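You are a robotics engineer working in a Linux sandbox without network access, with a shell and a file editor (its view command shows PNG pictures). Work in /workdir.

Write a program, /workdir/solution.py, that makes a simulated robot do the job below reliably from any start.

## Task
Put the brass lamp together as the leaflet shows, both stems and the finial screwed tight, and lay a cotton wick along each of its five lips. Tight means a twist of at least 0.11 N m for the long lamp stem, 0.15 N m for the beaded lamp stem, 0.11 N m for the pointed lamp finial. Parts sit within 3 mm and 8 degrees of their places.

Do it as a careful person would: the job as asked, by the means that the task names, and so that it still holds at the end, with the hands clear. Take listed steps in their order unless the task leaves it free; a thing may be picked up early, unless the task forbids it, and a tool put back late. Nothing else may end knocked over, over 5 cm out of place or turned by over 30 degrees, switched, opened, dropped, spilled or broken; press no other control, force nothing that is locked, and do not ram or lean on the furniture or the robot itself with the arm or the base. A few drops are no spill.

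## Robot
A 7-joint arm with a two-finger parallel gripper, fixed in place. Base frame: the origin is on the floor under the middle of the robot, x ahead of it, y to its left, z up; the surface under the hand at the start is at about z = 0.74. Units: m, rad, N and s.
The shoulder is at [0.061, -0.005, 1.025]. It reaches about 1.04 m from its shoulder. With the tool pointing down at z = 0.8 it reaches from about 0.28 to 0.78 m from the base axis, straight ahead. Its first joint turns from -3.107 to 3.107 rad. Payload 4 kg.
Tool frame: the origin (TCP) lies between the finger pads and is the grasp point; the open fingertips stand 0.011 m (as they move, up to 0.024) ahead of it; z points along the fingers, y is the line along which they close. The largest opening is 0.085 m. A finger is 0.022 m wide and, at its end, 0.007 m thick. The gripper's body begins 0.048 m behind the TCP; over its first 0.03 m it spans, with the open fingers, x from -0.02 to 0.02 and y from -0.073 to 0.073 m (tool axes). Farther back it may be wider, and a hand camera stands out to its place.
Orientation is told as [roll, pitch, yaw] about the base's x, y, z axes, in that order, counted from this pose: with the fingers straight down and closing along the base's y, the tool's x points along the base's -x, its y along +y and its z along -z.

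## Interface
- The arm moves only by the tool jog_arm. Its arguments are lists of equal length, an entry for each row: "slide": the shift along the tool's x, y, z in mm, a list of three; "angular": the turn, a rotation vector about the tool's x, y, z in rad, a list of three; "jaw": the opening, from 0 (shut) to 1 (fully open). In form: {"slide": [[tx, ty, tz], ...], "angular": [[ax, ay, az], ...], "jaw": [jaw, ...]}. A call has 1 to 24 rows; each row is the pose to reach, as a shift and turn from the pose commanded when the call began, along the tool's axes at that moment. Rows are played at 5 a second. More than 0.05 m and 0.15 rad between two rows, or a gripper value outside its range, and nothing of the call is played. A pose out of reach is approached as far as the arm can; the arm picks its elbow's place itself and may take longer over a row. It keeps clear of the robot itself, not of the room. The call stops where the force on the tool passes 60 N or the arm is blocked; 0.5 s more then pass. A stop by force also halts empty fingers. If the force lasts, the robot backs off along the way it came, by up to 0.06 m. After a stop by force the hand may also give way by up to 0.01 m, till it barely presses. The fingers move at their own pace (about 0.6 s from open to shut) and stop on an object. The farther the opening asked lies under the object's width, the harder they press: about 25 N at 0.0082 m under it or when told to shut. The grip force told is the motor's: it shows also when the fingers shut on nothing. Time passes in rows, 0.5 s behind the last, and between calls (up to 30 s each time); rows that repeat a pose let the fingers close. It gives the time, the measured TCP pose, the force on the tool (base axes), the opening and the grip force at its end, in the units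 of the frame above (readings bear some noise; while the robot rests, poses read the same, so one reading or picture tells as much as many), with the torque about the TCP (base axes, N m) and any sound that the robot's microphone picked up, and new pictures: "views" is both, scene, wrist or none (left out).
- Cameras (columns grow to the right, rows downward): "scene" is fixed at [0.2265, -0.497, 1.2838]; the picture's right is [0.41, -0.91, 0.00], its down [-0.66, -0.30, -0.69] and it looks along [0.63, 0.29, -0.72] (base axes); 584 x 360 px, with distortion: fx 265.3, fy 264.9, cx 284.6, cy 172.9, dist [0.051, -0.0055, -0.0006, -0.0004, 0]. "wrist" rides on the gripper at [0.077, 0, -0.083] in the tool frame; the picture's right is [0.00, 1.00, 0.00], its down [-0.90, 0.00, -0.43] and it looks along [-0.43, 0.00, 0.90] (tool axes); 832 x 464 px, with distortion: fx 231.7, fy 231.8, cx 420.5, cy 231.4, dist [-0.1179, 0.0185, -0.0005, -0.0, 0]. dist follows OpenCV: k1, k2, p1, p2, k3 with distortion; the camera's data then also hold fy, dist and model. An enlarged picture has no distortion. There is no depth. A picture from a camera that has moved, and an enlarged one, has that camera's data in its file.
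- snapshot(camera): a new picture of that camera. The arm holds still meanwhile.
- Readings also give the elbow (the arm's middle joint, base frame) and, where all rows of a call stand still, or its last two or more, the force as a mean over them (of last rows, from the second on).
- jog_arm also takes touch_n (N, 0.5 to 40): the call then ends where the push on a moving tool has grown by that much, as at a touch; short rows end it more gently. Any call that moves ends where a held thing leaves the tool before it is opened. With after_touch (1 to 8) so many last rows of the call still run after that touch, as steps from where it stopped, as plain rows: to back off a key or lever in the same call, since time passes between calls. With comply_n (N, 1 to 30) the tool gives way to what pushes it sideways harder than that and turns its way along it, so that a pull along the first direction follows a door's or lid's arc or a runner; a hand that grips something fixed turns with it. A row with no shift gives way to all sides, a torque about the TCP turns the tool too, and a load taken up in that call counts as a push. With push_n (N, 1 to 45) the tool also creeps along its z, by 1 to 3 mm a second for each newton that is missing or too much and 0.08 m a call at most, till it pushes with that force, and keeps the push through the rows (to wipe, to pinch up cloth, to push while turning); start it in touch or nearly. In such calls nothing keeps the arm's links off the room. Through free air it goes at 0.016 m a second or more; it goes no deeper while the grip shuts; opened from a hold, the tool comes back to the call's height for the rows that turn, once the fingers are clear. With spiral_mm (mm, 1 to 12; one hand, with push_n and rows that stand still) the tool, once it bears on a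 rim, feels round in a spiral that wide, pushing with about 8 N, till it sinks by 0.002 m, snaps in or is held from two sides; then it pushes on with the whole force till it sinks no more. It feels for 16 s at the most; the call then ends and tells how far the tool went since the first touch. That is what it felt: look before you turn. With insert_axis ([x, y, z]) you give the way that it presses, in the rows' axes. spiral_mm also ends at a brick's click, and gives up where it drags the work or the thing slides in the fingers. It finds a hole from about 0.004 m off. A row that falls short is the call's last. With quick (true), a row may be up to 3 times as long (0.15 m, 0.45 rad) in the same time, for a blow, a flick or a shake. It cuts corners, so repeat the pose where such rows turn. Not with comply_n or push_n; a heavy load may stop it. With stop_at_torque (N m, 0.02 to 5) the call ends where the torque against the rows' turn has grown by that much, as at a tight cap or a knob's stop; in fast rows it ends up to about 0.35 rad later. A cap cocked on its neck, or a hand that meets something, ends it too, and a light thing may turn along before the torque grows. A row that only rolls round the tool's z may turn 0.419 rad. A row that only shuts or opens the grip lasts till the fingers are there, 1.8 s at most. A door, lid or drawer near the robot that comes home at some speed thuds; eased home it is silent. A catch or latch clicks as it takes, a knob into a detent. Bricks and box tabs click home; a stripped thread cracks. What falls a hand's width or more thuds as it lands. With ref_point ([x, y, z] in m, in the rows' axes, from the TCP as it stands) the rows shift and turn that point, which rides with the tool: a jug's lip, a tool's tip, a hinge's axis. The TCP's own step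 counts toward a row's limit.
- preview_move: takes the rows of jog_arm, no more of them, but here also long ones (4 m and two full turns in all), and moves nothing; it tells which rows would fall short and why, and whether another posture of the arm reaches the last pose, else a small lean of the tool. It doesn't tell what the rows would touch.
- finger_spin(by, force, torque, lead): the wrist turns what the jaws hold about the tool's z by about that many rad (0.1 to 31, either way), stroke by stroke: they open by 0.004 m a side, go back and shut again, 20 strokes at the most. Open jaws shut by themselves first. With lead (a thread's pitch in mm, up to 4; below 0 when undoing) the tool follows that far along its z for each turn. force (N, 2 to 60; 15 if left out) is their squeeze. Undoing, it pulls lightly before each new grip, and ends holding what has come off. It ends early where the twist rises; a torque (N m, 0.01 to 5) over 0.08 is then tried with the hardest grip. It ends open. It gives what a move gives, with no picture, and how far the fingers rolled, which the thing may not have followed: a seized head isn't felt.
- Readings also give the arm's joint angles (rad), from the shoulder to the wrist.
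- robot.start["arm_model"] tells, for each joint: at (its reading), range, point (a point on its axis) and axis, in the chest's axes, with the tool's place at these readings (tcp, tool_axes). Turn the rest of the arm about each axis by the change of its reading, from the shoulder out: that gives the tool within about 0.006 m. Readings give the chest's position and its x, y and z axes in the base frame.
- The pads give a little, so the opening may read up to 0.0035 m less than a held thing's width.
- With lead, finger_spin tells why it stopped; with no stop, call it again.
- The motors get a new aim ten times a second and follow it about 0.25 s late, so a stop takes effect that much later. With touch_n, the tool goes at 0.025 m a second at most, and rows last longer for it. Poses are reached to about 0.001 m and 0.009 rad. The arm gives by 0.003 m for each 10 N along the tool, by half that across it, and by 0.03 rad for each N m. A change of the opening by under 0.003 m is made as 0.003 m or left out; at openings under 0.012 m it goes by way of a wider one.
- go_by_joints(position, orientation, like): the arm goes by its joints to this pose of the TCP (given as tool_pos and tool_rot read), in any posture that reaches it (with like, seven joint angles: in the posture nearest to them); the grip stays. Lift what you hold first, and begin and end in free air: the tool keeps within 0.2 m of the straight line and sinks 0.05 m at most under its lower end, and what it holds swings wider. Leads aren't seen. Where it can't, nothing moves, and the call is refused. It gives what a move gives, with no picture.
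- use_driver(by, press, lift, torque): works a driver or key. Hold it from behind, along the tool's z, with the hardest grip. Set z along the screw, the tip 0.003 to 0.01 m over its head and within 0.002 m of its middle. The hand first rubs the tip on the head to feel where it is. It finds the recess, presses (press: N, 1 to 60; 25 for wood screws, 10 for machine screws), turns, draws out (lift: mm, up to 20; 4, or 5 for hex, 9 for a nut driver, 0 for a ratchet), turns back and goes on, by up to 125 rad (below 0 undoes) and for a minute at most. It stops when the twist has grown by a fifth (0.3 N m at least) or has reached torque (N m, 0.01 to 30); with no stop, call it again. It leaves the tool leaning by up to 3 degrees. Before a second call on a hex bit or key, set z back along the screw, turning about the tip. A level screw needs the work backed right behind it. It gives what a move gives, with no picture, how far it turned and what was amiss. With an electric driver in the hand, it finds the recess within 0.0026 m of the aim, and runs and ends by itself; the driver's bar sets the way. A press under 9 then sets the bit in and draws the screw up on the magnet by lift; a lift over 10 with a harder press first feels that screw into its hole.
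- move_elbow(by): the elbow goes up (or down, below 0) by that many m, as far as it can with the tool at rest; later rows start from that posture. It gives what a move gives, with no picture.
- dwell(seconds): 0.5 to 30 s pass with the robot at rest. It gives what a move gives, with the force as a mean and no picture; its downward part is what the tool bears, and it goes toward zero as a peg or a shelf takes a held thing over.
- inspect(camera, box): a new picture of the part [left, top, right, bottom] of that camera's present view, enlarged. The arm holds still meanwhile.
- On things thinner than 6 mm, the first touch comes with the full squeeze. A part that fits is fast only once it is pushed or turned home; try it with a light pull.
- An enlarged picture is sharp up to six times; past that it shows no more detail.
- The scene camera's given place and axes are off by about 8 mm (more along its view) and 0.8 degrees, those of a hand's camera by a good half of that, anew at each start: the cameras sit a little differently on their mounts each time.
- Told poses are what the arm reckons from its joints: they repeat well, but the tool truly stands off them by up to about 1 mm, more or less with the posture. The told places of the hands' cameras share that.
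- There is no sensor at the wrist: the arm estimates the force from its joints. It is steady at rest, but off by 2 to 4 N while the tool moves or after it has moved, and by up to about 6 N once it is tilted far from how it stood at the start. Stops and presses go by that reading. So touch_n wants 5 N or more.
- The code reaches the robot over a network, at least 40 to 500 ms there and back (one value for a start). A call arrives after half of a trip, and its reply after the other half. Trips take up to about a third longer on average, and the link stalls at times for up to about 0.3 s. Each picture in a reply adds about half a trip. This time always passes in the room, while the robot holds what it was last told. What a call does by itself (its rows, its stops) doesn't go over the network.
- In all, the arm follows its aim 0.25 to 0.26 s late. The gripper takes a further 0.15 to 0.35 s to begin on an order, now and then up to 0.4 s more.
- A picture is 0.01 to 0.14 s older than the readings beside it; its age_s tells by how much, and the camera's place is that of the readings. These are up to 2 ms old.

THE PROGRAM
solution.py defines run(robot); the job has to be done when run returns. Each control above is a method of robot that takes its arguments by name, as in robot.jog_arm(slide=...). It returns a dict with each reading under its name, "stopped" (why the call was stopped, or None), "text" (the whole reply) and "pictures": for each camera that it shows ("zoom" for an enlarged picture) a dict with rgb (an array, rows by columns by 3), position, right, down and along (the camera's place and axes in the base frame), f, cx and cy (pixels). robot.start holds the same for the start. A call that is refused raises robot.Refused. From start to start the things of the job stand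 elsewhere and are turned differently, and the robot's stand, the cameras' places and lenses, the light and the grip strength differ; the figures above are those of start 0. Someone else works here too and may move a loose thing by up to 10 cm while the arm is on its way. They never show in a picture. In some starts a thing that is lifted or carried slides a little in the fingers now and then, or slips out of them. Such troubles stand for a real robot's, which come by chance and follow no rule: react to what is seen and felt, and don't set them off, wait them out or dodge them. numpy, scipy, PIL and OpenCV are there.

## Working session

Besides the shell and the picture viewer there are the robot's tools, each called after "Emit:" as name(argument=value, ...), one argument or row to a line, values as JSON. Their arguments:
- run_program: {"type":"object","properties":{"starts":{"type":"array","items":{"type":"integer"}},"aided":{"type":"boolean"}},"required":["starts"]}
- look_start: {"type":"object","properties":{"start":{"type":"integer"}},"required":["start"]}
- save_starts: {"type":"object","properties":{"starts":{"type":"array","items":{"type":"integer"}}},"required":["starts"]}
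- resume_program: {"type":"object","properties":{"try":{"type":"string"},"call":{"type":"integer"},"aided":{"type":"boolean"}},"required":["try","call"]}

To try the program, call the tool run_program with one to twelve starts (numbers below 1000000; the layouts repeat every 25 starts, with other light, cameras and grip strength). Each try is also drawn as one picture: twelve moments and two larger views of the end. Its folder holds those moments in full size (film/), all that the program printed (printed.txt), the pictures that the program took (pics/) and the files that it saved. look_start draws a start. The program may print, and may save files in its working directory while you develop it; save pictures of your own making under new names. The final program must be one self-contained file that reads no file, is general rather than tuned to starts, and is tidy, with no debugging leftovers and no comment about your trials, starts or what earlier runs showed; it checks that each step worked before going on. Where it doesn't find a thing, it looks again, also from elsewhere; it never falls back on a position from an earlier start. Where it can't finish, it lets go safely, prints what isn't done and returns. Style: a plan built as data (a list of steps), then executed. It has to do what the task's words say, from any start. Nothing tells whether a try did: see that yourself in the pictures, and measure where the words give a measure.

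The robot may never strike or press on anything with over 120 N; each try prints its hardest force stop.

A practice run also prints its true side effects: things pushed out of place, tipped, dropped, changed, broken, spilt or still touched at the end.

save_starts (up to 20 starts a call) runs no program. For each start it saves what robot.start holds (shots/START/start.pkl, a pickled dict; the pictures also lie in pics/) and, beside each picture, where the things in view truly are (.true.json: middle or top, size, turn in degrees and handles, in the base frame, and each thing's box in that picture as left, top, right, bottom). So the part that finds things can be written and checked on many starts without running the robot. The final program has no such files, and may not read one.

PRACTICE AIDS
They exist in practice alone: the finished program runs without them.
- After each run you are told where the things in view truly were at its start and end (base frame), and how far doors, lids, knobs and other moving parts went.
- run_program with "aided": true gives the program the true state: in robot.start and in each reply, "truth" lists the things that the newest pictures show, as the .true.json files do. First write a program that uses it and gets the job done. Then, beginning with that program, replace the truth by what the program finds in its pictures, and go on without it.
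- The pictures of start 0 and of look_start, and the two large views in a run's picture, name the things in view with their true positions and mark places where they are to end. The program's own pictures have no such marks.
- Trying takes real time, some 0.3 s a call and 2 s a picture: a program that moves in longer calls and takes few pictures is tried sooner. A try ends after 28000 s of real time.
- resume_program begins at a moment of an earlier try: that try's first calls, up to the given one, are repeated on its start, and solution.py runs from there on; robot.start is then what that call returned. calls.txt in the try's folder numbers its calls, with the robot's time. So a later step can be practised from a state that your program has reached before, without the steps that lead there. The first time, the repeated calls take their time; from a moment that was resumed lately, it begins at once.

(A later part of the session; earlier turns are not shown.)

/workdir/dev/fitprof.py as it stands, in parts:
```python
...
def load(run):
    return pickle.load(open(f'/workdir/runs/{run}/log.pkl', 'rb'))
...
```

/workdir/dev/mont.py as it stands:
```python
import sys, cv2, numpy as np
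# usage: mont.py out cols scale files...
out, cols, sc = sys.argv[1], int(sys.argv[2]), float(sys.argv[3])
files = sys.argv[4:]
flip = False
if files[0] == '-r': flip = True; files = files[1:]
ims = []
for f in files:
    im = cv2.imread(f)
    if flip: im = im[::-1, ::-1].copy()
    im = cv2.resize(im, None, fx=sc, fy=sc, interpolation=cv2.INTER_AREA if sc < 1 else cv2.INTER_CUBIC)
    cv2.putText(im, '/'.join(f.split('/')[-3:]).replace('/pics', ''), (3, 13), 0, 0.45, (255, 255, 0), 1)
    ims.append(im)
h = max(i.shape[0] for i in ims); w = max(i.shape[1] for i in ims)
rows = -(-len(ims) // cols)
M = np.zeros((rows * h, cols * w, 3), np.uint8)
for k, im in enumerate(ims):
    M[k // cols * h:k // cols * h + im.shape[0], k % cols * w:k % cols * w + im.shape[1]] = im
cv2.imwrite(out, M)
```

Emit:
run_program(
  starts=[1,3,4,5,6,7],
  aided=true,
)

```text
start 1: the program ran to its end; ended at 938 s after 312 calls; force stops 0; side effects: none; picture: runs/021_start1/film.png
truly, at the start (base frame, m): lamp foot middle [0.57, -0.108, 0.765], turned -178.0 degrees; lamp ring middle [0.619, 0.198, 0.752], turned 87.0 degrees; round drip dish middle [0.542, -0.276, 0.757], turned -18.0 degrees; star oil bowl middle [0.706, -0.274, 0.761], turned -89.0 degrees; cotton wick middle [0.555, -0.403, 0.76], turned -89.0 degrees; cotton wick middle [0.601, -0.403, 0.76], turned -89.0 degrees; cotton wick middle [0.647, -0.402, 0.76], turned -89.0 degrees; cotton wick middle [0.693, -0.402, 0.76], turned -89.0 degrees; cotton wick middle [0.739, -0.401, 0.76], turned -89.0 degrees; long lamp stem middle [0.734, 0.083, 0.79], turned 87.0 degrees; beaded lamp stem middle [0.739, 0.192, 0.798], turned 87.0 degrees; pointed lamp finial middle [0.614, 0.088,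 0.777], turned 87.0 degrees; lamp stem tray middle [0.677, 0.14, 0.746], turned -93.0 degrees; blue napkin middle [0.642, 0.369, 0.754], its own corners [[0.664, 0.4, 0.741], [0.718, 0.348, 0.742], [0.69, 0.317, 0.749], [0.55, 0.452, 0.741]], 33% lying open
truly, at the end (base frame, m): lamp foot middle [0.57, -0.108, 0.765], turned -178.0 degrees; lamp ring middle [0.571, -0.108, 0.858], turned 127.0 degrees; round drip dish middle [0.571, -0.108, 0.931], turned -2.0 degrees; star oil bowl middle [0.576, -0.11, 0.953], turned -107.0 degrees; cotton wick middle [0.608, -0.119, 0.952], turned 163.0 degrees; cotton wick middle [0.572, -0.147, 0.952], turned 91.0 degrees; cotton wick middle [0.593, -0.076, 0.952], turned -125.0 degrees; cotton wick middle [0.548, -0.079, 0.952], turned -52.0 degrees; cotton wick middle [0.535, -0.121, 0.952], turned 19.0 degrees; long lamp stem middle [0.57, -0.108, 0.828], turned 78.0 degrees; beaded lamp stem middle [0.57, -0.108, 0.92], turned 39.0 degrees; pointed lamp finial middle [0.57, -0.108, 0.999], turned 153.0 degrees; wick board middle [0.647, -0.324, 0.749], turned -89.0 degrees; lamp leaflet middle [0.926, -0.073, 0.873], turned -91.0 degrees; lamp stem tray middle [0.676, 0.14, 0.746], turned -93.0 degrees

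start 3: the program ran to its end; ended at 987 s after 315 calls; force stops 0; side effects: none; picture: runs/021_start3/film.png
truly, at the start (base frame, m): lamp foot middle [0.601, -0.012, 0.765], turned -91.0 degrees; lamp ring middle [0.514, 0.254, 0.752], turned 100.0 degrees; round drip dish middle [0.492, -0.194, 0.757], turned 6.0 degrees; star oil bowl middle [0.665, -0.175, 0.761], turned -90.0 degrees; cotton wick middle [0.513, -0.303, 0.76], turned -90.0 degrees; cotton wick middle [0.559, -0.303, 0.76], turned -90.0 degrees; cotton wick middle [0.697, -0.303, 0.76], turned -90.0 degrees; long lamp stem middle [0.651, 0.166, 0.79], turned 100.0 degrees; beaded lamp stem middle [0.632, 0.275, 0.798], turned 100.0 degrees; pointed lamp finial middle [0.533, 0.146, 0.777], turned 100.0 degrees; lamp stem tray middle [0.583, 0.21, 0.746], turned -80.0 degrees
truly, at the end (base frame, m): lamp foot middle [0.601, -0.012, 0.765], turned -91.0 degrees; lamp ring middle [0.602, -0.013, 0.858], turned 138.0 degrees; round drip dish middle [0.601, -0.013, 0.931], turned 36.0 degrees; star oil bowl middle [0.607, -0.012, 0.953], turned -91.0 degrees; cotton wick middle [0.641, -0.012, 0.952], turned 179.0 degrees; cotton wick middle [0.614, -0.048, 0.952], turned 108.0 degrees; cotton wick middle [0.613, 0.024, 0.952], turned -109.0 degrees; cotton wick middle [0.571, -0.034, 0.952], turned 36.0 degrees; cotton wick middle [0.571, 0.01, 0.952], turned -36.0 degrees; long lamp stem middle [0.601, -0.012, 0.828], turned 91.0 degrees; beaded lamp stem middle [0.601, -0.012, 0.92], turned 51.0 degrees; pointed lamp finial middle [0.601, -0.012, 0.999], turned -116.0 degrees; lamp leaflet middle [0.864, 0.014, 0.873], turned -91.0 degrees; wick board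 middle [0.605, -0.225, 0.749], turned -90.0 degrees; lamp stem tray middle [0.583, 0.21, 0.746], turned -80.0 degrees

start 4: the program ran to its end; ended at 264 s after 96 calls; force stops 0; side effects: none; picture: runs/021_start4/film.png
truly, at the start (base frame, m): lamp foot middle [0.586, 0.154, 0.765], turned -96.0 degrees; lamp ring middle [0.562, 0.437, 0.752], turned 85.0 degrees; round drip dish middle [0.568, -0.047, 0.757], turned 118.0 degrees; star oil bowl middle [0.697, -0.003, 0.761], turned 177.0 degrees; cotton wick middle [0.513, -0.153, 0.76], turned -90.0 degrees; cotton wick middle [0.559, -0.153, 0.76], turned -90.0 degrees; cotton wick middle [0.605, -0.153, 0.76], turned -90.0 degrees; cotton wick middle [0.651, -0.153, 0.76], turned -90.0 degrees; long lamp stem middle [0.672, 0.318, 0.79], turned 85.0 degrees; beaded lamp stem middle [0.682, 0.427, 0.798], turned 85.0 degrees; pointed lamp finial middle [0.553, 0.328, 0.777], turned 85.0 degrees; folded red t-shirt middle [0.412, -0.569, 0.771], turned -89.0 degrees; wick board middle [0.605, -0.075, 0.749], turned -90.0 degrees; folded teal t-shirt middle [0.415, -0.564, 0.75], turned -91.0 degrees
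truly, at the end (base frame, m): lamp foot middle [0.586, 0.154, 0.765], turned -97.0 degrees; lamp ring middle [0.563, 0.436, 0.752], turned 86.0 degrees; round drip dish middle [0.568, -0.047, 0.757], turned 118.0 degrees; star oil bowl middle [0.697, -0.003, 0.761], turned 177.0 degrees; cotton wick middle [0.513, -0.153, 0.76], turned -90.0 degrees; cotton wick middle [0.559, -0.153, 0.76], turned -90.0 degrees; cotton wick middle [0.605, -0.153, 0.76], turned -90.0 degrees; cotton wick middle [0.651, -0.153, 0.76], turned -90.0 degrees; cotton wick middle [0.697, -0.153, 0.76], turned -90.0 degrees; long lamp stem middle [0.586, 0.154, 0.828], turned 70.0 degrees; beaded lamp stem middle [0.682, 0.427, 0.798], turned 85.0 degrees; pointed lamp finial middle [0.553, 0.328, 0.777], turned 85.0 degrees; wick board middle [0.605, -0.075, 0.749], turned -90.0 degrees; lamp stem tray middle [0.617, 0.377, 0.746], turned -95.0 degrees; lamp leaflet middle [0.87, 0.15, 0.873], turned -90.0 degrees
slide the ring on: stopped in row 6: the held thing left the tool; the commanded pose is now the measured one
slide the ring on: the ring is not seen in the fingers
slide the ring on: the ring is not seen in the fingers
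slide the ring on: the ring is not seen in the fingers
Not done: slide the ring on; screw the beaded stem on; slide the dish on; slide the bowl on; screw the finial on; lay a wick along lip 1; lay a wick along lip 2; lay a wick along lip 3; lay a wick along lip 4; lay a wick along lip 5

start 5: the program ran to its end; ended at 93 s after 51 calls; force stops 0; side effects: lamp lower is still touched; picture: runs/021_start5/film.png
truly, at the start (base frame, m): lamp foot middle [0.632, 0.056, 0.765], turned -83.0 degrees; lamp ring middle [0.606, 0.342, 0.752], turned 87.0 degrees; round drip dish middle [0.58, -0.125, 0.757], turned 90.0 degrees; star oil bowl middle [0.715, -0.125, 0.761], turned -90.0 degrees; cotton wick middle [0.563, -0.253, 0.76], turned -90.0 degrees; cotton wick middle [0.609, -0.253, 0.76], turned -90.0 degrees; cotton wick middle [0.655, -0.253, 0.76], turned -90.0 degrees; cotton wick middle [0.701, -0.253, 0.76], turned -90.0 degrees; cotton wick middle [0.747, -0.253, 0.76], turned -90.0 degrees; long lamp stem middle [0.719, 0.225, 0.79], turned 87.0 degrees; beaded lamp stem middle [0.725, 0.335, 0.798], turned 87.0 degrees; pointed lamp finial middle [0.599, 0.232, 0.777], turned 87.0 degrees; lamp stem tray middle [0.662, 0.284, 0.746], turned -93.0 degrees
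truly, at the end (base frame, m): lamp foot middle [0.632, 0.056, 0.765], turned -83.0 degrees; lamp ring middle [0.606, 0.342, 0.752], turned 87.0 degrees; round drip dish middle [0.58, -0.125, 0.757], turned 90.0 degrees; star oil bowl middle [0.715, -0.125, 0.761], turned -90.0 degrees; cotton wick middle [0.563, -0.253, 0.76], turned -90.0 degrees; cotton wick middle [0.609, -0.253, 0.76], turned -90.0 degrees; cotton wick middle [0.655, -0.253, 0.76], turned -90.0 degrees; cotton wick middle [0.701, -0.253, 0.76], turned -90.0 degrees; cotton wick middle [0.747, -0.253, 0.76], turned -90.0 degrees; long lamp stem middle [0.559, 0.043, 0.828], turned 84.0 degrees; beaded lamp stem middle [0.725, 0.335, 0.798], turned 87.0 degrees; pointed lamp finial middle [0.599, 0.232, 0.777], turned 87.0 degrees; wick board middle [0.655, -0.175, 0.749], turned -90.0 degrees; lamp stem tray middle [0.662, 0.284, 0.746], turned -93.0 degrees; lamp leaflet middle [0.926, 0.051, 0.873], turned -90.0 degrees
screw the long stem onto the foot: the long stem is not seen in the fingers
screw the long stem onto the foot: the long stem is not seen in the fingers
screw the long stem onto the foot: the long stem is not seen in the fingers
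screw the long stem onto the foot: the long stem is not seen in the fingers
Not done: screw the long stem onto the foot; slide the ring on; screw the beaded stem on; slide the dish on; slide the bowl on; screw the finial on; lay a wick along lip 1; lay a wick along lip 2; lay a wick along lip 3; lay a wick along lip 4; lay a wick along lip 5

start 6: the program ran to its end; ended at 433 s after 155 calls; force stops 0; side effects: none; picture: runs/021_start6/film.png
truly, at the start (base frame, m): lamp foot middle [0.59, -0.109, 0.765], turned -11.0 degrees; lamp ring middle [0.586, 0.163, 0.752], turned 91.0 degrees; round drip dish middle [0.547, -0.274, 0.757], turned -38.0 degrees; star oil bowl middle [0.728, -0.306, 0.761], turned -172.0 degrees; cotton wick middle [0.557, -0.404, 0.76], turned -92.0 degrees; cotton wick middle [0.603, -0.405, 0.76], turned -92.0 degrees; cotton wick middle [0.649, -0.406, 0.76], turned -92.0 degrees; cotton wick middle [0.695, -0.408, 0.76], turned -92.0 degrees; cotton wick middle [0.741, -0.409, 0.76], turned -92.0 degrees; long lamp stem middle [0.707, 0.054, 0.79], turned 91.0 degrees; beaded lamp stem middle [0.706, 0.164, 0.798], turned 91.0 degrees; pointed lamp finial middle [0.587, 0.053, 0.777], turned 91.0 degrees; lamp stem tray middle [0.647, 0.108, 0.746], turned -89.0 degrees; blue napkin middle [0.642, 0.369, 0.754], its own corners [[0.664, 0.4, 0.741], [0.718, 0.348, 0.742], [0.69, 0.317, 0.749], [0.55, 0.452, 0.741]], 33% lying open
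truly, at the end (base frame, m): lamp foot middle [0.59, -0.109, 0.765], turned -11.0 degrees; lamp ring middle [0.59, -0.11, 0.858], turned 132.0 degrees; round drip dish middle [0.591, -0.109, 0.931], turned -12.0 degrees; star oil bowl middle [0.728, -0.306, 0.761], turned -172.0 degrees; cotton wick middle [0.557, -0.404, 0.76], turned -92.0 degrees; cotton wick middle [0.603, -0.405, 0.76], turned -92.0 degrees; cotton wick middle [0.649, -0.406, 0.76], turned -92.0 degrees; cotton wick middle [0.695, -0.408, 0.76], turned -92.0 degrees; cotton wick middle [0.741, -0.409, 0.76], turned -92.0 degrees; long lamp stem middle [0.59, -0.109, 0.828], turned 82.0 degrees; beaded lamp stem middle [0.59, -0.109, 0.92], turned 54.0 degrees; pointed lamp finial middle [0.587, 0.053, 0.777], turned 91.0 degrees; wick board middle [0.651, -0.328, 0.749], turned -92.0 degrees; lamp leaflet middle [0.925, -0.133, 0.873], turned -90.0 degrees; lamp stem tray middle [0.647, 0.108, 0.746], turned -89.0 degrees
slide the dish on: the dish is not where it was
slide the bowl on: a pose is out of reach
slide the bowl on: a pose is out of reach
slide the bowl on: a pose is out of reach
slide the bowl on: a pose is out of reach
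Not done: slide the bowl on; screw the finial on; lay a wick along lip 1; lay a wick along lip 2; lay a wick along lip 3; lay a wick along lip 4; lay a wick along lip 5

start 7: the program ran to its end; ended at 462 s after 168 calls; force stops 0; side effects: lamp bowl is still touched; picture: runs/021_start7/film.png
truly, at the start (base frame, m): lamp foot middle [0.591, 0.101, 0.765], turned -84.0 degrees; lamp ring middle [0.52, 0.36, 0.752], turned 100.0 degrees; round drip dish middle [0.526, -0.091, 0.757], turned 73.0 degrees; star oil bowl middle [0.665, -0.075, 0.761], turned -90.0 degrees; cotton wick middle [0.513, -0.203, 0.76], turned -90.0 degrees; cotton wick middle [0.559, -0.203, 0.76], turned -90.0 degrees; cotton wick middle [0.605, -0.203, 0.76], turned -90.0 degrees; cotton wick middle [0.697, -0.203, 0.76], turned -90.0 degrees; long lamp stem middle [0.658, 0.273, 0.79], turned 100.0 degrees; beaded lamp stem middle [0.638, 0.381, 0.798], turned 100.0 degrees; pointed lamp finial middle [0.54, 0.251, 0.777], turned 100.0 degrees; folded red t-shirt middle [0.412, -0.619, 0.771], turned -89.0 degrees; wick board middle [0.605, -0.125, 0.749], turned -90.0 degrees; folded teal t-shirt middle [0.415, -0.614, 0.75], turned -91.0 degrees
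truly, at the end (base frame, m): lamp foot middle [0.592, 0.101, 0.765], turned -84.0 degrees; lamp ring middle [0.593, 0.102, 0.858], turned 55.0 degrees; round drip dish middle [0.592, 0.101, 0.931], turned 90.0 degrees; star oil bowl middle [0.522, 0.101, 1.011], turned -73.0 degrees; cotton wick middle [0.513, -0.203, 0.76], turned -90.0 degrees; cotton wick middle [0.559, -0.203, 0.76], turned -90.0 degrees; cotton wick middle [0.605, -0.203, 0.76], turned -90.0 degrees; cotton wick middle [0.651, -0.203, 0.76], turned -90.0 degrees; cotton wick middle [0.697, -0.203, 0.76], turned -90.0 degrees; long lamp stem middle [0.592, 0.101, 0.828], turned 90.0 degrees; beaded lamp stem middle [0.592, 0.101, 0.92], turned 63.0 degrees; pointed lamp finial middle [0.54, 0.251, 0.777], turned 100.0 degrees; lamp stem tray middle [0.589, 0.316, 0.746], turned -80.0 degrees; wick board middle [0.605, -0.125, 0.749], turned -90.0 degrees; lamp leaflet middle [0.865, 0.148, 0.873], turned -91.0 degrees
slide the bowl on: the bowl is not seen in the fingers
slide the bowl on: the bowl is not seen in the fingers
slide the bowl on: the bowl is not seen in the fingers
slide the bowl on: the bowl is not seen in the fingers
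Not done: slide the bowl on; screw the finial on; lay a wick along lip 1; lay a wick along lip 2; lay a wick along lip 3; lay a wick along lip 4; lay a wick along lip 5
```

```bash
cd /workdir; for s in 1 3 4 5 6 7; do echo "--- $s"; grep -E "\] wick [0-9]|TROUBLE|SLID|MOVED|left the" runs/021_start$s/dbg.txt | cut -c1-190 | head -16; done
```

```text
--- 1
[216]    SLID cotton wick [-7.63 -0.41 29.57] tilt 11 hand [541.6 -70.1 981. ] t 739.7
[219] wick 2 0.79452056 0.6664704678567468 [-0.22  0.62 -0.06] [57.3   0.64  0.35]
[237]    SLID cotton wick [-5.59  0.58 33.27] tilt 11 hand [ 517.9 -127.2  981. ] t 785.6
[240] wick 3 0.8082192 0.6972681810856637 [ 0.23 -0.05 -0.09] [57.29 -0.33  0.81]
[266]    SLID cotton wick [-7.72 -1.32 28.45] tilt 11 hand [598.6 -69.8 980.5] t 844.9
[269] wick 1 0.79452056 0.8528186693821632 [ 0.26  0.95 -0.18] [57.29  0.64  0.49]
[286]    SLID cotton wick [-8.56 -1.73 29.26] tilt 11 hand [ 571.5 -155.8  981.2] t 887.6
[289] wick 4 0.82191783 0.8143930569801978 [ 0.36  0.63 -0.05] [57.3  -0.44  0.15]
[309]    SLID cotton wick [-9.3  -1.91 28.89] tilt 11 hand [ 616.2 -123.7  980.9] t 933.1
[312] wick 0 0.79452056 0.769433721328377 [-0.06  1.19 -0.05] [57.3   0.51  0.3 ]
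--- 3
[222]    SLID cotton wick [-7.49  0.04 29.41] tilt 11 hand [564.3  15.3 981.5] t 788.3
[225] wick 2 0.80126977 0.7236234809004664 [ 0.25  0.36 -0.07] [57.3   0.56  0.35]
[244]    SLID cotton wick [-8.73  0.16 29.86] tilt 11 hand [563.1 -39.1 981.9] t 838.1
[247] wick 3 0.84931505 0.8263232062997586 [-0.24 -0.26 -0.06] [57.3   0.02  0.36]
[267]    SLID cotton wick [-8.27 -0.53 29.84] tilt 11 hand [617.2  31.8 981.8] t 885.8
[270] wick 1 0.8356164 0.8073344500935196 [-0.24  0.69  0.02] [57.29 -0.65  0.48]
[289]    SLID cotton wick [-9.35 -0.38 29.86] tilt 11 hand [616.4 -56.9 981.9] t 934.3
[292] wick 4 0.7671233 0.8922301963268156 [-0.86  0.71  0.06] [57.3   0.02  0.18]
[312]    SLID cotton wick [-7.63 -1.06 30.05] tilt 11 hand [648.4 -13.3 982.1] t 981.7
[315] wick 0 0.8316325 0.8512562987429025 [ 0.24  1.08 -0.07] [57.3  -0.38  0.37]
--- 4
[87] jog_arm STOP stopped in row 6: the held thing left the tool; the commanded pose is  {'t': 251.9, 'tool_pos': [0.5616, 0.4377, 0.7968], 'wrist_force': [1.4, -0.1, -2.6], 'width': 0.0464}
[87] TROUBLE slide the ring on stopped in row 6: the held thing left the tool; the commanded pose is now the measured one
[88]    SLID lamp ring [ 149.43 -273.85  165.54] tilt 0 hand [515.9 129.1 920.3] t 256.1
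[90] TROUBLE check_hold the ring is not seen in the fingers
[90] TROUBLE slide the ring on the ring is not seen in the fingers
[93] TROUBLE check_hold the ring is not seen in the fingers
[93] TROUBLE slide the ring on the ring is not seen in the fingers
[94]    SLID lamp ring [ 149.19 -272.2   167.7 ] tilt 0 hand [516.7 129.4 920.3] t 262.9
[96] TROUBLE check_hold the ring is not seen in the fingers
[96] TROUBLE slide the ring on the ring is not seen in the fingers
--- 5
[42] TROUBLE check_hold the long stem is not seen in the fingers
[42] TROUBLE screw the long stem onto the foot the long stem is not seen in the fingers
[45] TROUBLE check_hold the long stem is not seen in the fingers
[45] TROUBLE screw the long stem onto the foot the long stem is not seen in the fingers
[48] TROUBLE check_hold the long stem is not seen in the fingers
[48] TROUBLE screw the long stem onto the foot the long stem is not seen in the fingers
[49]    SLID long lamp stem [-1.09  0.38 40.9 ] tilt 1 hand [559.9  43.7 868.9] t 92.3
[51] TROUBLE check_hold the long stem is not seen in the fingers
[51] TROUBLE screw the long stem onto the foot the long stem is not seen in the fingers
--- 6
[111]    MOVED round drip dish [ 547. -274.  757.] [ 596. -318.  757.] tilt 0 hand [ 523.5 -318.7  825.7]
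[112] TROUBLE sight the dish is not where it was
[112] TROUBLE measure the dish is not where it was
[112] TROUBLE slide the dish on the dish is not where it was
[146] TROUBLE measure a pose is out of reach
[146] TROUBLE slide the bowl on a pose is out of reach
[149] TROUBLE measure a pose is out of reach
[149] TROUBLE slide the bowl on a pose is out of reach
[152] TROUBLE measure a pose is out of reach
[152] TROUBLE slide the bowl on a pose is out of reach
[155] TROUBLE measure a pose is out of reach
[155] TROUBLE slide the bowl on a pose is out of reach
--- 7
[159] TROUBLE check_hold the bowl is not seen in the fingers
[159] TROUBLE slide the bowl on the bowl is not seen in the fingers
[162] TROUBLE check_hold the bowl is not seen in the fingers
[162] TROUBLE slide the bowl on the bowl is not seen in the fingers
[165] TROUBLE check_hold the bowl is not seen in the fingers
[165] TROUBLE slide the bowl on the bowl is not seen in the fingers
[168] TROUBLE check_hold the bowl is not seen in the fingers
[168] TROUBLE slide the bowl on the bowl is not seen in the fingers
```

```bash
cd /workdir && sed -n '/===== 2/,$p' runs/021_start5/dbg.txt | cut -c1-170 | head -24; sed -n '/===== 6/,$p' runs/021_start7/dbg.txt | cut -c1-170 | head -18; sed -n '/===== 3/,$p' runs/021_start4/dbg.txt | cut -c1-170 | head -10; python3 dev/mont.py /tmp/a.png 2 0.7 runs/021_start5/d042_check_hold.jpg runs/021_start5/d051_check_hold.jpg runs/021_start7/d159_check_hold.jpg runs/021_start7/d168_check_hold.jpg
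```

```text
[31] ===== 2 screw the long stem onto the foot t 56.2 cpu 5
[34] sight LONG_STEM q0.82 n220 x4 [719.51 225.63 742.66] tilt 0.1 stem [ 0.56  0.56 -1.59] 0
[36] sight LONG_STEM q0.81 n219 x2 [719.46 225.41 742.07] tilt 0.2 stem [ 0.55  0.31 -2.18] 0
[36] measure LONG_STEM q0.80 n439 x2 [719.46 225.43 741.95] tilt 0.2 stem [ 0.44  0.29 -2.3 ] 0
[40]    jaws 0.0 -> 29.5 [719.6 225.3 797.8]
[41]    INHAND long lamp stem [-0.48 -0.36 39.  ] tilt 0 hand [719.5 225.8 829. ] t 79.4
[42] TROUBLE check_hold the long stem is not seen in the fingers
[42] check_hold LONG_STEM q0.20 n221 x12 [718.65 226.39 775.25] tilt 2.0 stem [ 1.24  1.44 30.97] 0
[42]    hold [-0.16 -0.02 55.98] axis [ -0.    0.  -57.3] w 0.0291
[42] TROUBLE screw the long stem onto the foot the long stem is not seen in the fingers
[42] ===== 2 screw the long stem onto the foot t 79.4 cpu 5
[44] sight_lamp LAMP1 q0.97 n241 x1 [633.43  55.82 738.28] tilt 0.1 foot [ 1.42 -0.2  -1.72] 0
[45] TROUBLE check_hold the long stem is not seen in the fingers
[45] check_hold LONG_STEM q0.18 n219 x12 [559.82  44.26 813.67] tilt 1.4 stem [ 1.78  0.63 31.41] 0
[45]    hold [-0.16 -0.02 55.98] axis [ -0.    0.  -57.3] w 0.0288
[45] TROUBLE screw the long stem onto the foot the long stem is not seen in the fingers
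[45] ===== 2 screw the long stem onto the foot t 84.3 cpu 6
[47] sight_lamp LAMP1 q0.95 n242 x1 [633.43  55.93 738.25] tilt 0.1 foot [ 1.43 -0.1  -1.75] 0
[48] TROUBLE check_hold the long stem is not seen in the fingers
[48] check_hold LONG_STEM q0.20 n224 x12 [564.72  43.81 803.17] tilt 1.4 stem [ 4.63  0.62 20.91] 1
[48]    hold [-0.16 -0.02 55.98] axis [ -0.    0.  -57.3] w 0.0288
[48] TROUBLE screw the long stem onto the foot the long stem is not seen in the fingers
[48] ===== 2 screw the long stem onto the foot t 88.3 cpu 6
[49]    SLID long lamp stem [-1.09  0.38 40.9 ] tilt 1 hand [559.9  43.7 868.9] t 92.3
[141] ===== 6 slide the bowl on t 425.9 cpu 12
[143] sight BOWL q0.81 n302 x2 [659.83 -73.94 747.12] tilt 0.4 bowl [-5.09  1.08 -0.88] 0
[145] sight BOWL q0.78 n270 x2 [659.67 -74.27 747.67] tilt 0.1 bowl [-5.33  0.75 -0.33] 0
[145] measure BOWL q0.68 n573 x2 [659.84 -74.33 747.81] tilt 0.1 bowl [-5.17  0.69 -0.19] 0
[154]    jaws 0.0 -> 24.5 [659.5 -74.2 788.1]
[155]    INHAND star oil bowl [ 5.21 -0.85 27.39] tilt 0 hand [659.8 -73.8 817.4] t 449.3
[156] check_hold BOWL q0.76 n245 x1 [659.95 -73.49 776.73] tilt 0.1 bowl [-5.05  0.54 -0.27] 0
[156]    hold [ 0.18 -0.54 40.66] axis [ -0.14   0.14 -57.3 ] w 0.0245
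[158] sight_lamp LAMP5 q0.61 n221 x1 [591.66 100.93 739.28] tilt 0.0 foot [-0.34 -0.06 -0.72] 0
[159] TROUBLE check_hold the bowl is not seen in the fingers
[159] check_hold BOWL q0.37 n244 x12 [514.73 100.3  996.28] tilt 0.8 bowl [-6.09 -0.72 -1.72] 0
[159]    hold [ 0.18 -0.54 40.66] axis [ -0.14   0.14 -57.3 ] w 0.0241
[159] TROUBLE slide the bowl on the bowl is not seen in the fingers
[159] ===== 6 slide the bowl on t 453.8 cpu 13
[161] sight_lamp LAMP5 q0.64 n221 x1 [591.65 100.92 739.24] tilt 0.0 foot [-0.35 -0.07 -0.76] 0
[162] TROUBLE check_hold the bowl is not seen in the fingers
[162] check_hold BOWL q0.37 n244 x12 [514.61 100.33 996.22] tilt 1.0 bowl [-6.17 -0.71 -1.78] 0
[162]    hold [ 0.18 -0.54 40.66] axis [ -0.14   0.14 -57.3 ] w 0.0241
[73] ===== 3 slide the ring on t 223.5 cpu 11
[76] sight RING q0.86 n143 x4 [562.05 437.28 744.05] tilt 0.0 ring [0.05 0.28 0.05] 0
[78] sight RING q0.95 n142 x2 [561.9  437.29 744.02] tilt 0.1 ring [-0.11  0.29  0.02] 0
[78] measure RING q0.91 n285 x2 [561.97 437.35 744.18] tilt 0.0 ring [-0.03  0.35  0.18] 0
[83] settle 5 [0.02 0.73 0.01] [-0.29  0.29 -0.  ]
[86]    jaws 0.0 -> 56.8 [561.9 437.4 766.3]
[87]    INHAND lamp ring [-0.41  1.94 44.81] tilt 0 hand [561.6 437.7 796.8] t 251.9
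[87] jog_arm STOP stopped in row 6: the held thing left the tool; the commanded pose is  {'t': 251.9, 'tool_pos': [0.5616, 0.4377, 0.7968], 'wrist_force': [1.4, -0.1, -2.
[87] TROUBLE slide the ring on stopped in row 6: the held thing left the tool; the commanded pose is now the measured one
[87] ===== 3 slide the ring on t 251.9 cpu 11
```

View /tmp/a.png

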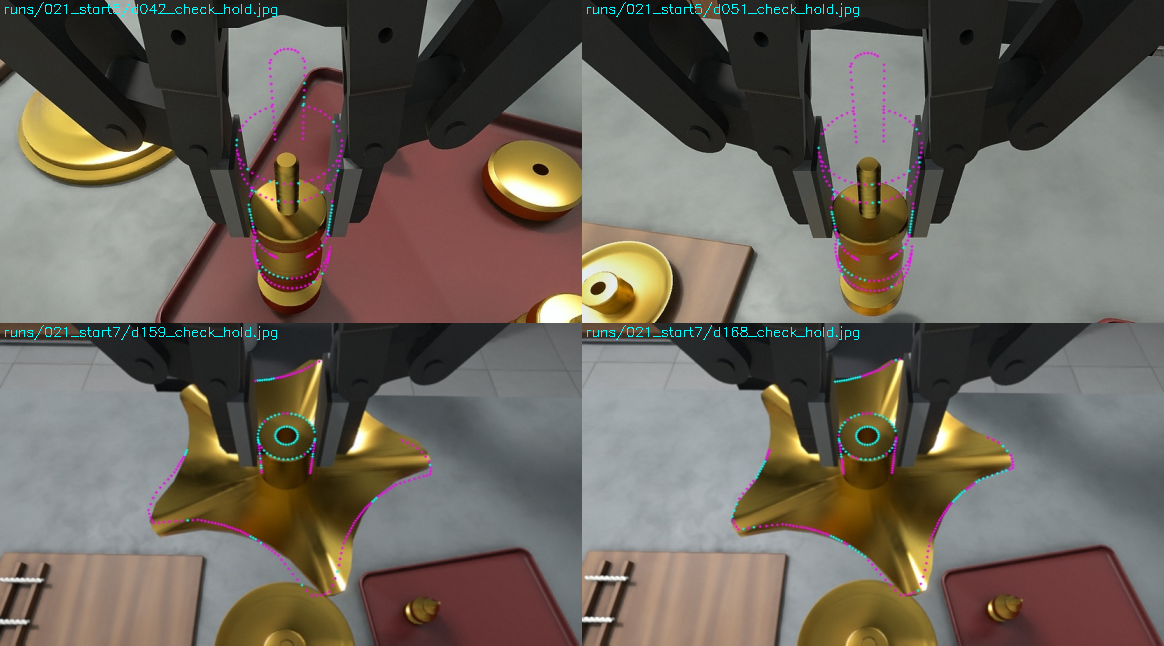

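```bash
cd /workdir && grep -n -E "inspect" runs/021_start1/calls.txt | tail -14 | tr '\n' ';'; ls runs/021_start1/pics/*zoom.png | tail -12 | xargs python3 dev/mont.py /tmp/a.png 3 0.5 -r
```

```text
259:259 833.0 s inspect;269:269 849.4 s inspect;271:271 854.9 s inspect;273:273 857.7 s inspect;278:278 866.0 s inspect;281:281 875.7 s inspect;283:283 882.0 s inspect;289:289 892.0 s inspect;292:292 901.7 s inspect;294:294 904.5 s inspect;301:301 916.4 s inspect;304:304 924.4 s inspect;306:306 927.6 s inspect;312:312 937.5 s inspect;
```

View /tmp/a.png

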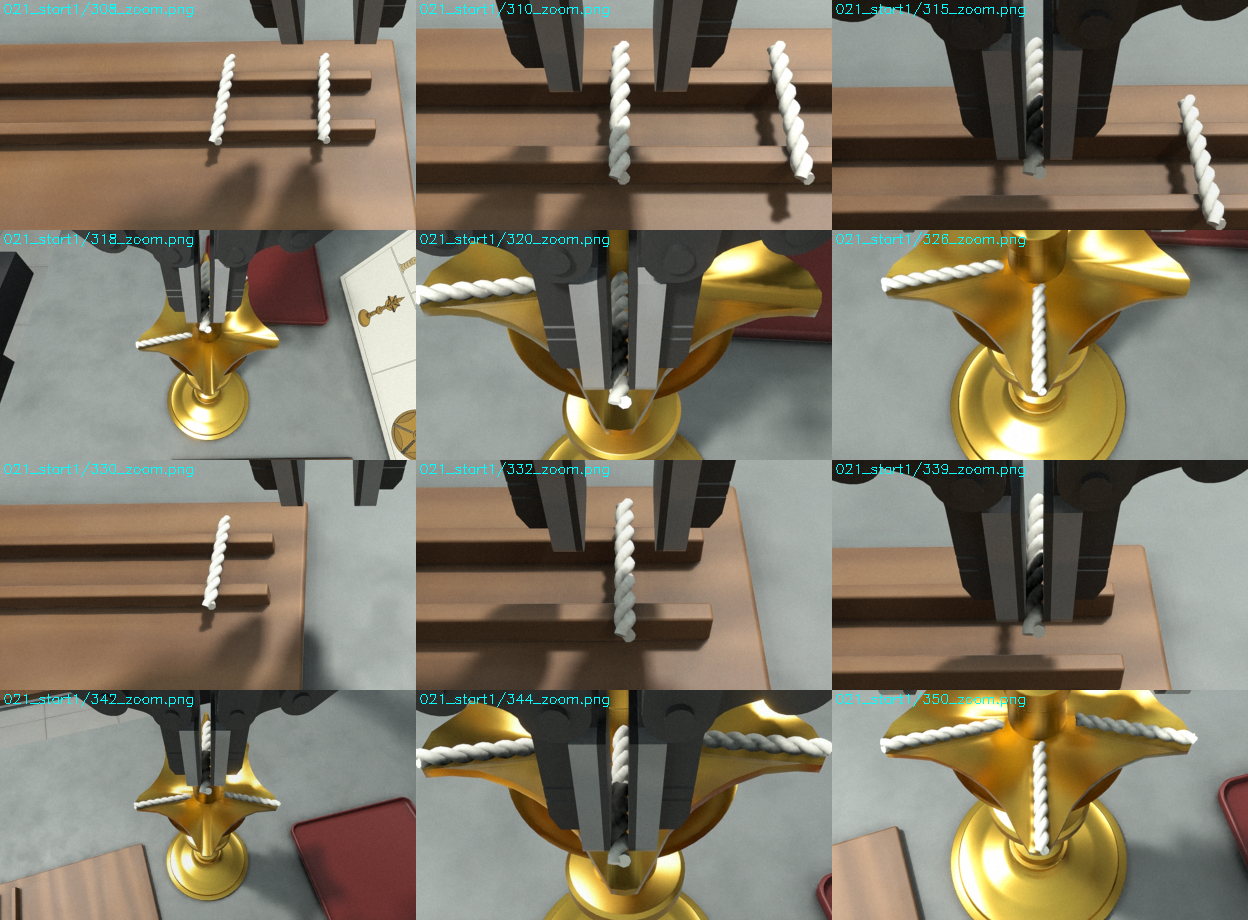

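```bash
cd /workdir && grep -h -o -E "finger_spin[^\n]{0,200}|stopped[^,]{0,160}" runs/01[0-8]*/printed.txt runs/01[0-8]*/t.txt 2>/dev/null | grep -i -E "twist|slip|torque" | cut -c1-200 | sed -E 's/[0-9.]+/N/g' | sort | uniq -c | sort -rn | head; python3 - <<'E'
import pickle
s=pickle.load(open('/workdir/shots/0/start.pkl','rb'))
m=s['arm_model']
for k,v in m.items(): print(k,v)
E
```

```text
      1 stopped: the twist at the wrist rose to the torque asked for
at [0.17575, 0.55693, 0.74019, 1.40621, -0.37542, 1.32331, -2.55918]
range [[-3.05433, 3.05433], [-2.19911, 2.19911], [-3.05433, 3.05433], [0.03491, 2.53073], [-3.05433, 3.05433], [-2.04204, 2.04204], [-3.05433, 3.05433]]
point [[0.06, 0.0, -0.1284], [0.0609, -0.0053, 0.0], [0.1715, 0.0079, 0.1786], [0.2838, 0.0326, 0.3549], [0.4555, -0.073, 0.3014], [0.5414, -0.1292, 0.2753], [0.5413, -0.1291, 0.1079]]
axis [[0.0, 0.0, 1.0], [-0.1749, 0.9846, 0.0], [-0.5204, -0.0924, -0.8489], [0.4346, 0.8271, -0.3565], [-0.8104, 0.5318, 0.2459], [0.5484, 0.8362, -0.0012], [0.0014, 0.0005, 1.0]]
slides [False, False, False, False, False, False, False]
tcp [0.5411, -0.1292, -0.0342]
tool_axes [[-1.0, -0.0019, 0.0014], [-0.0019, 1.0, -0.0005], [-0.0014, -0.0005, -1.0]]
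```

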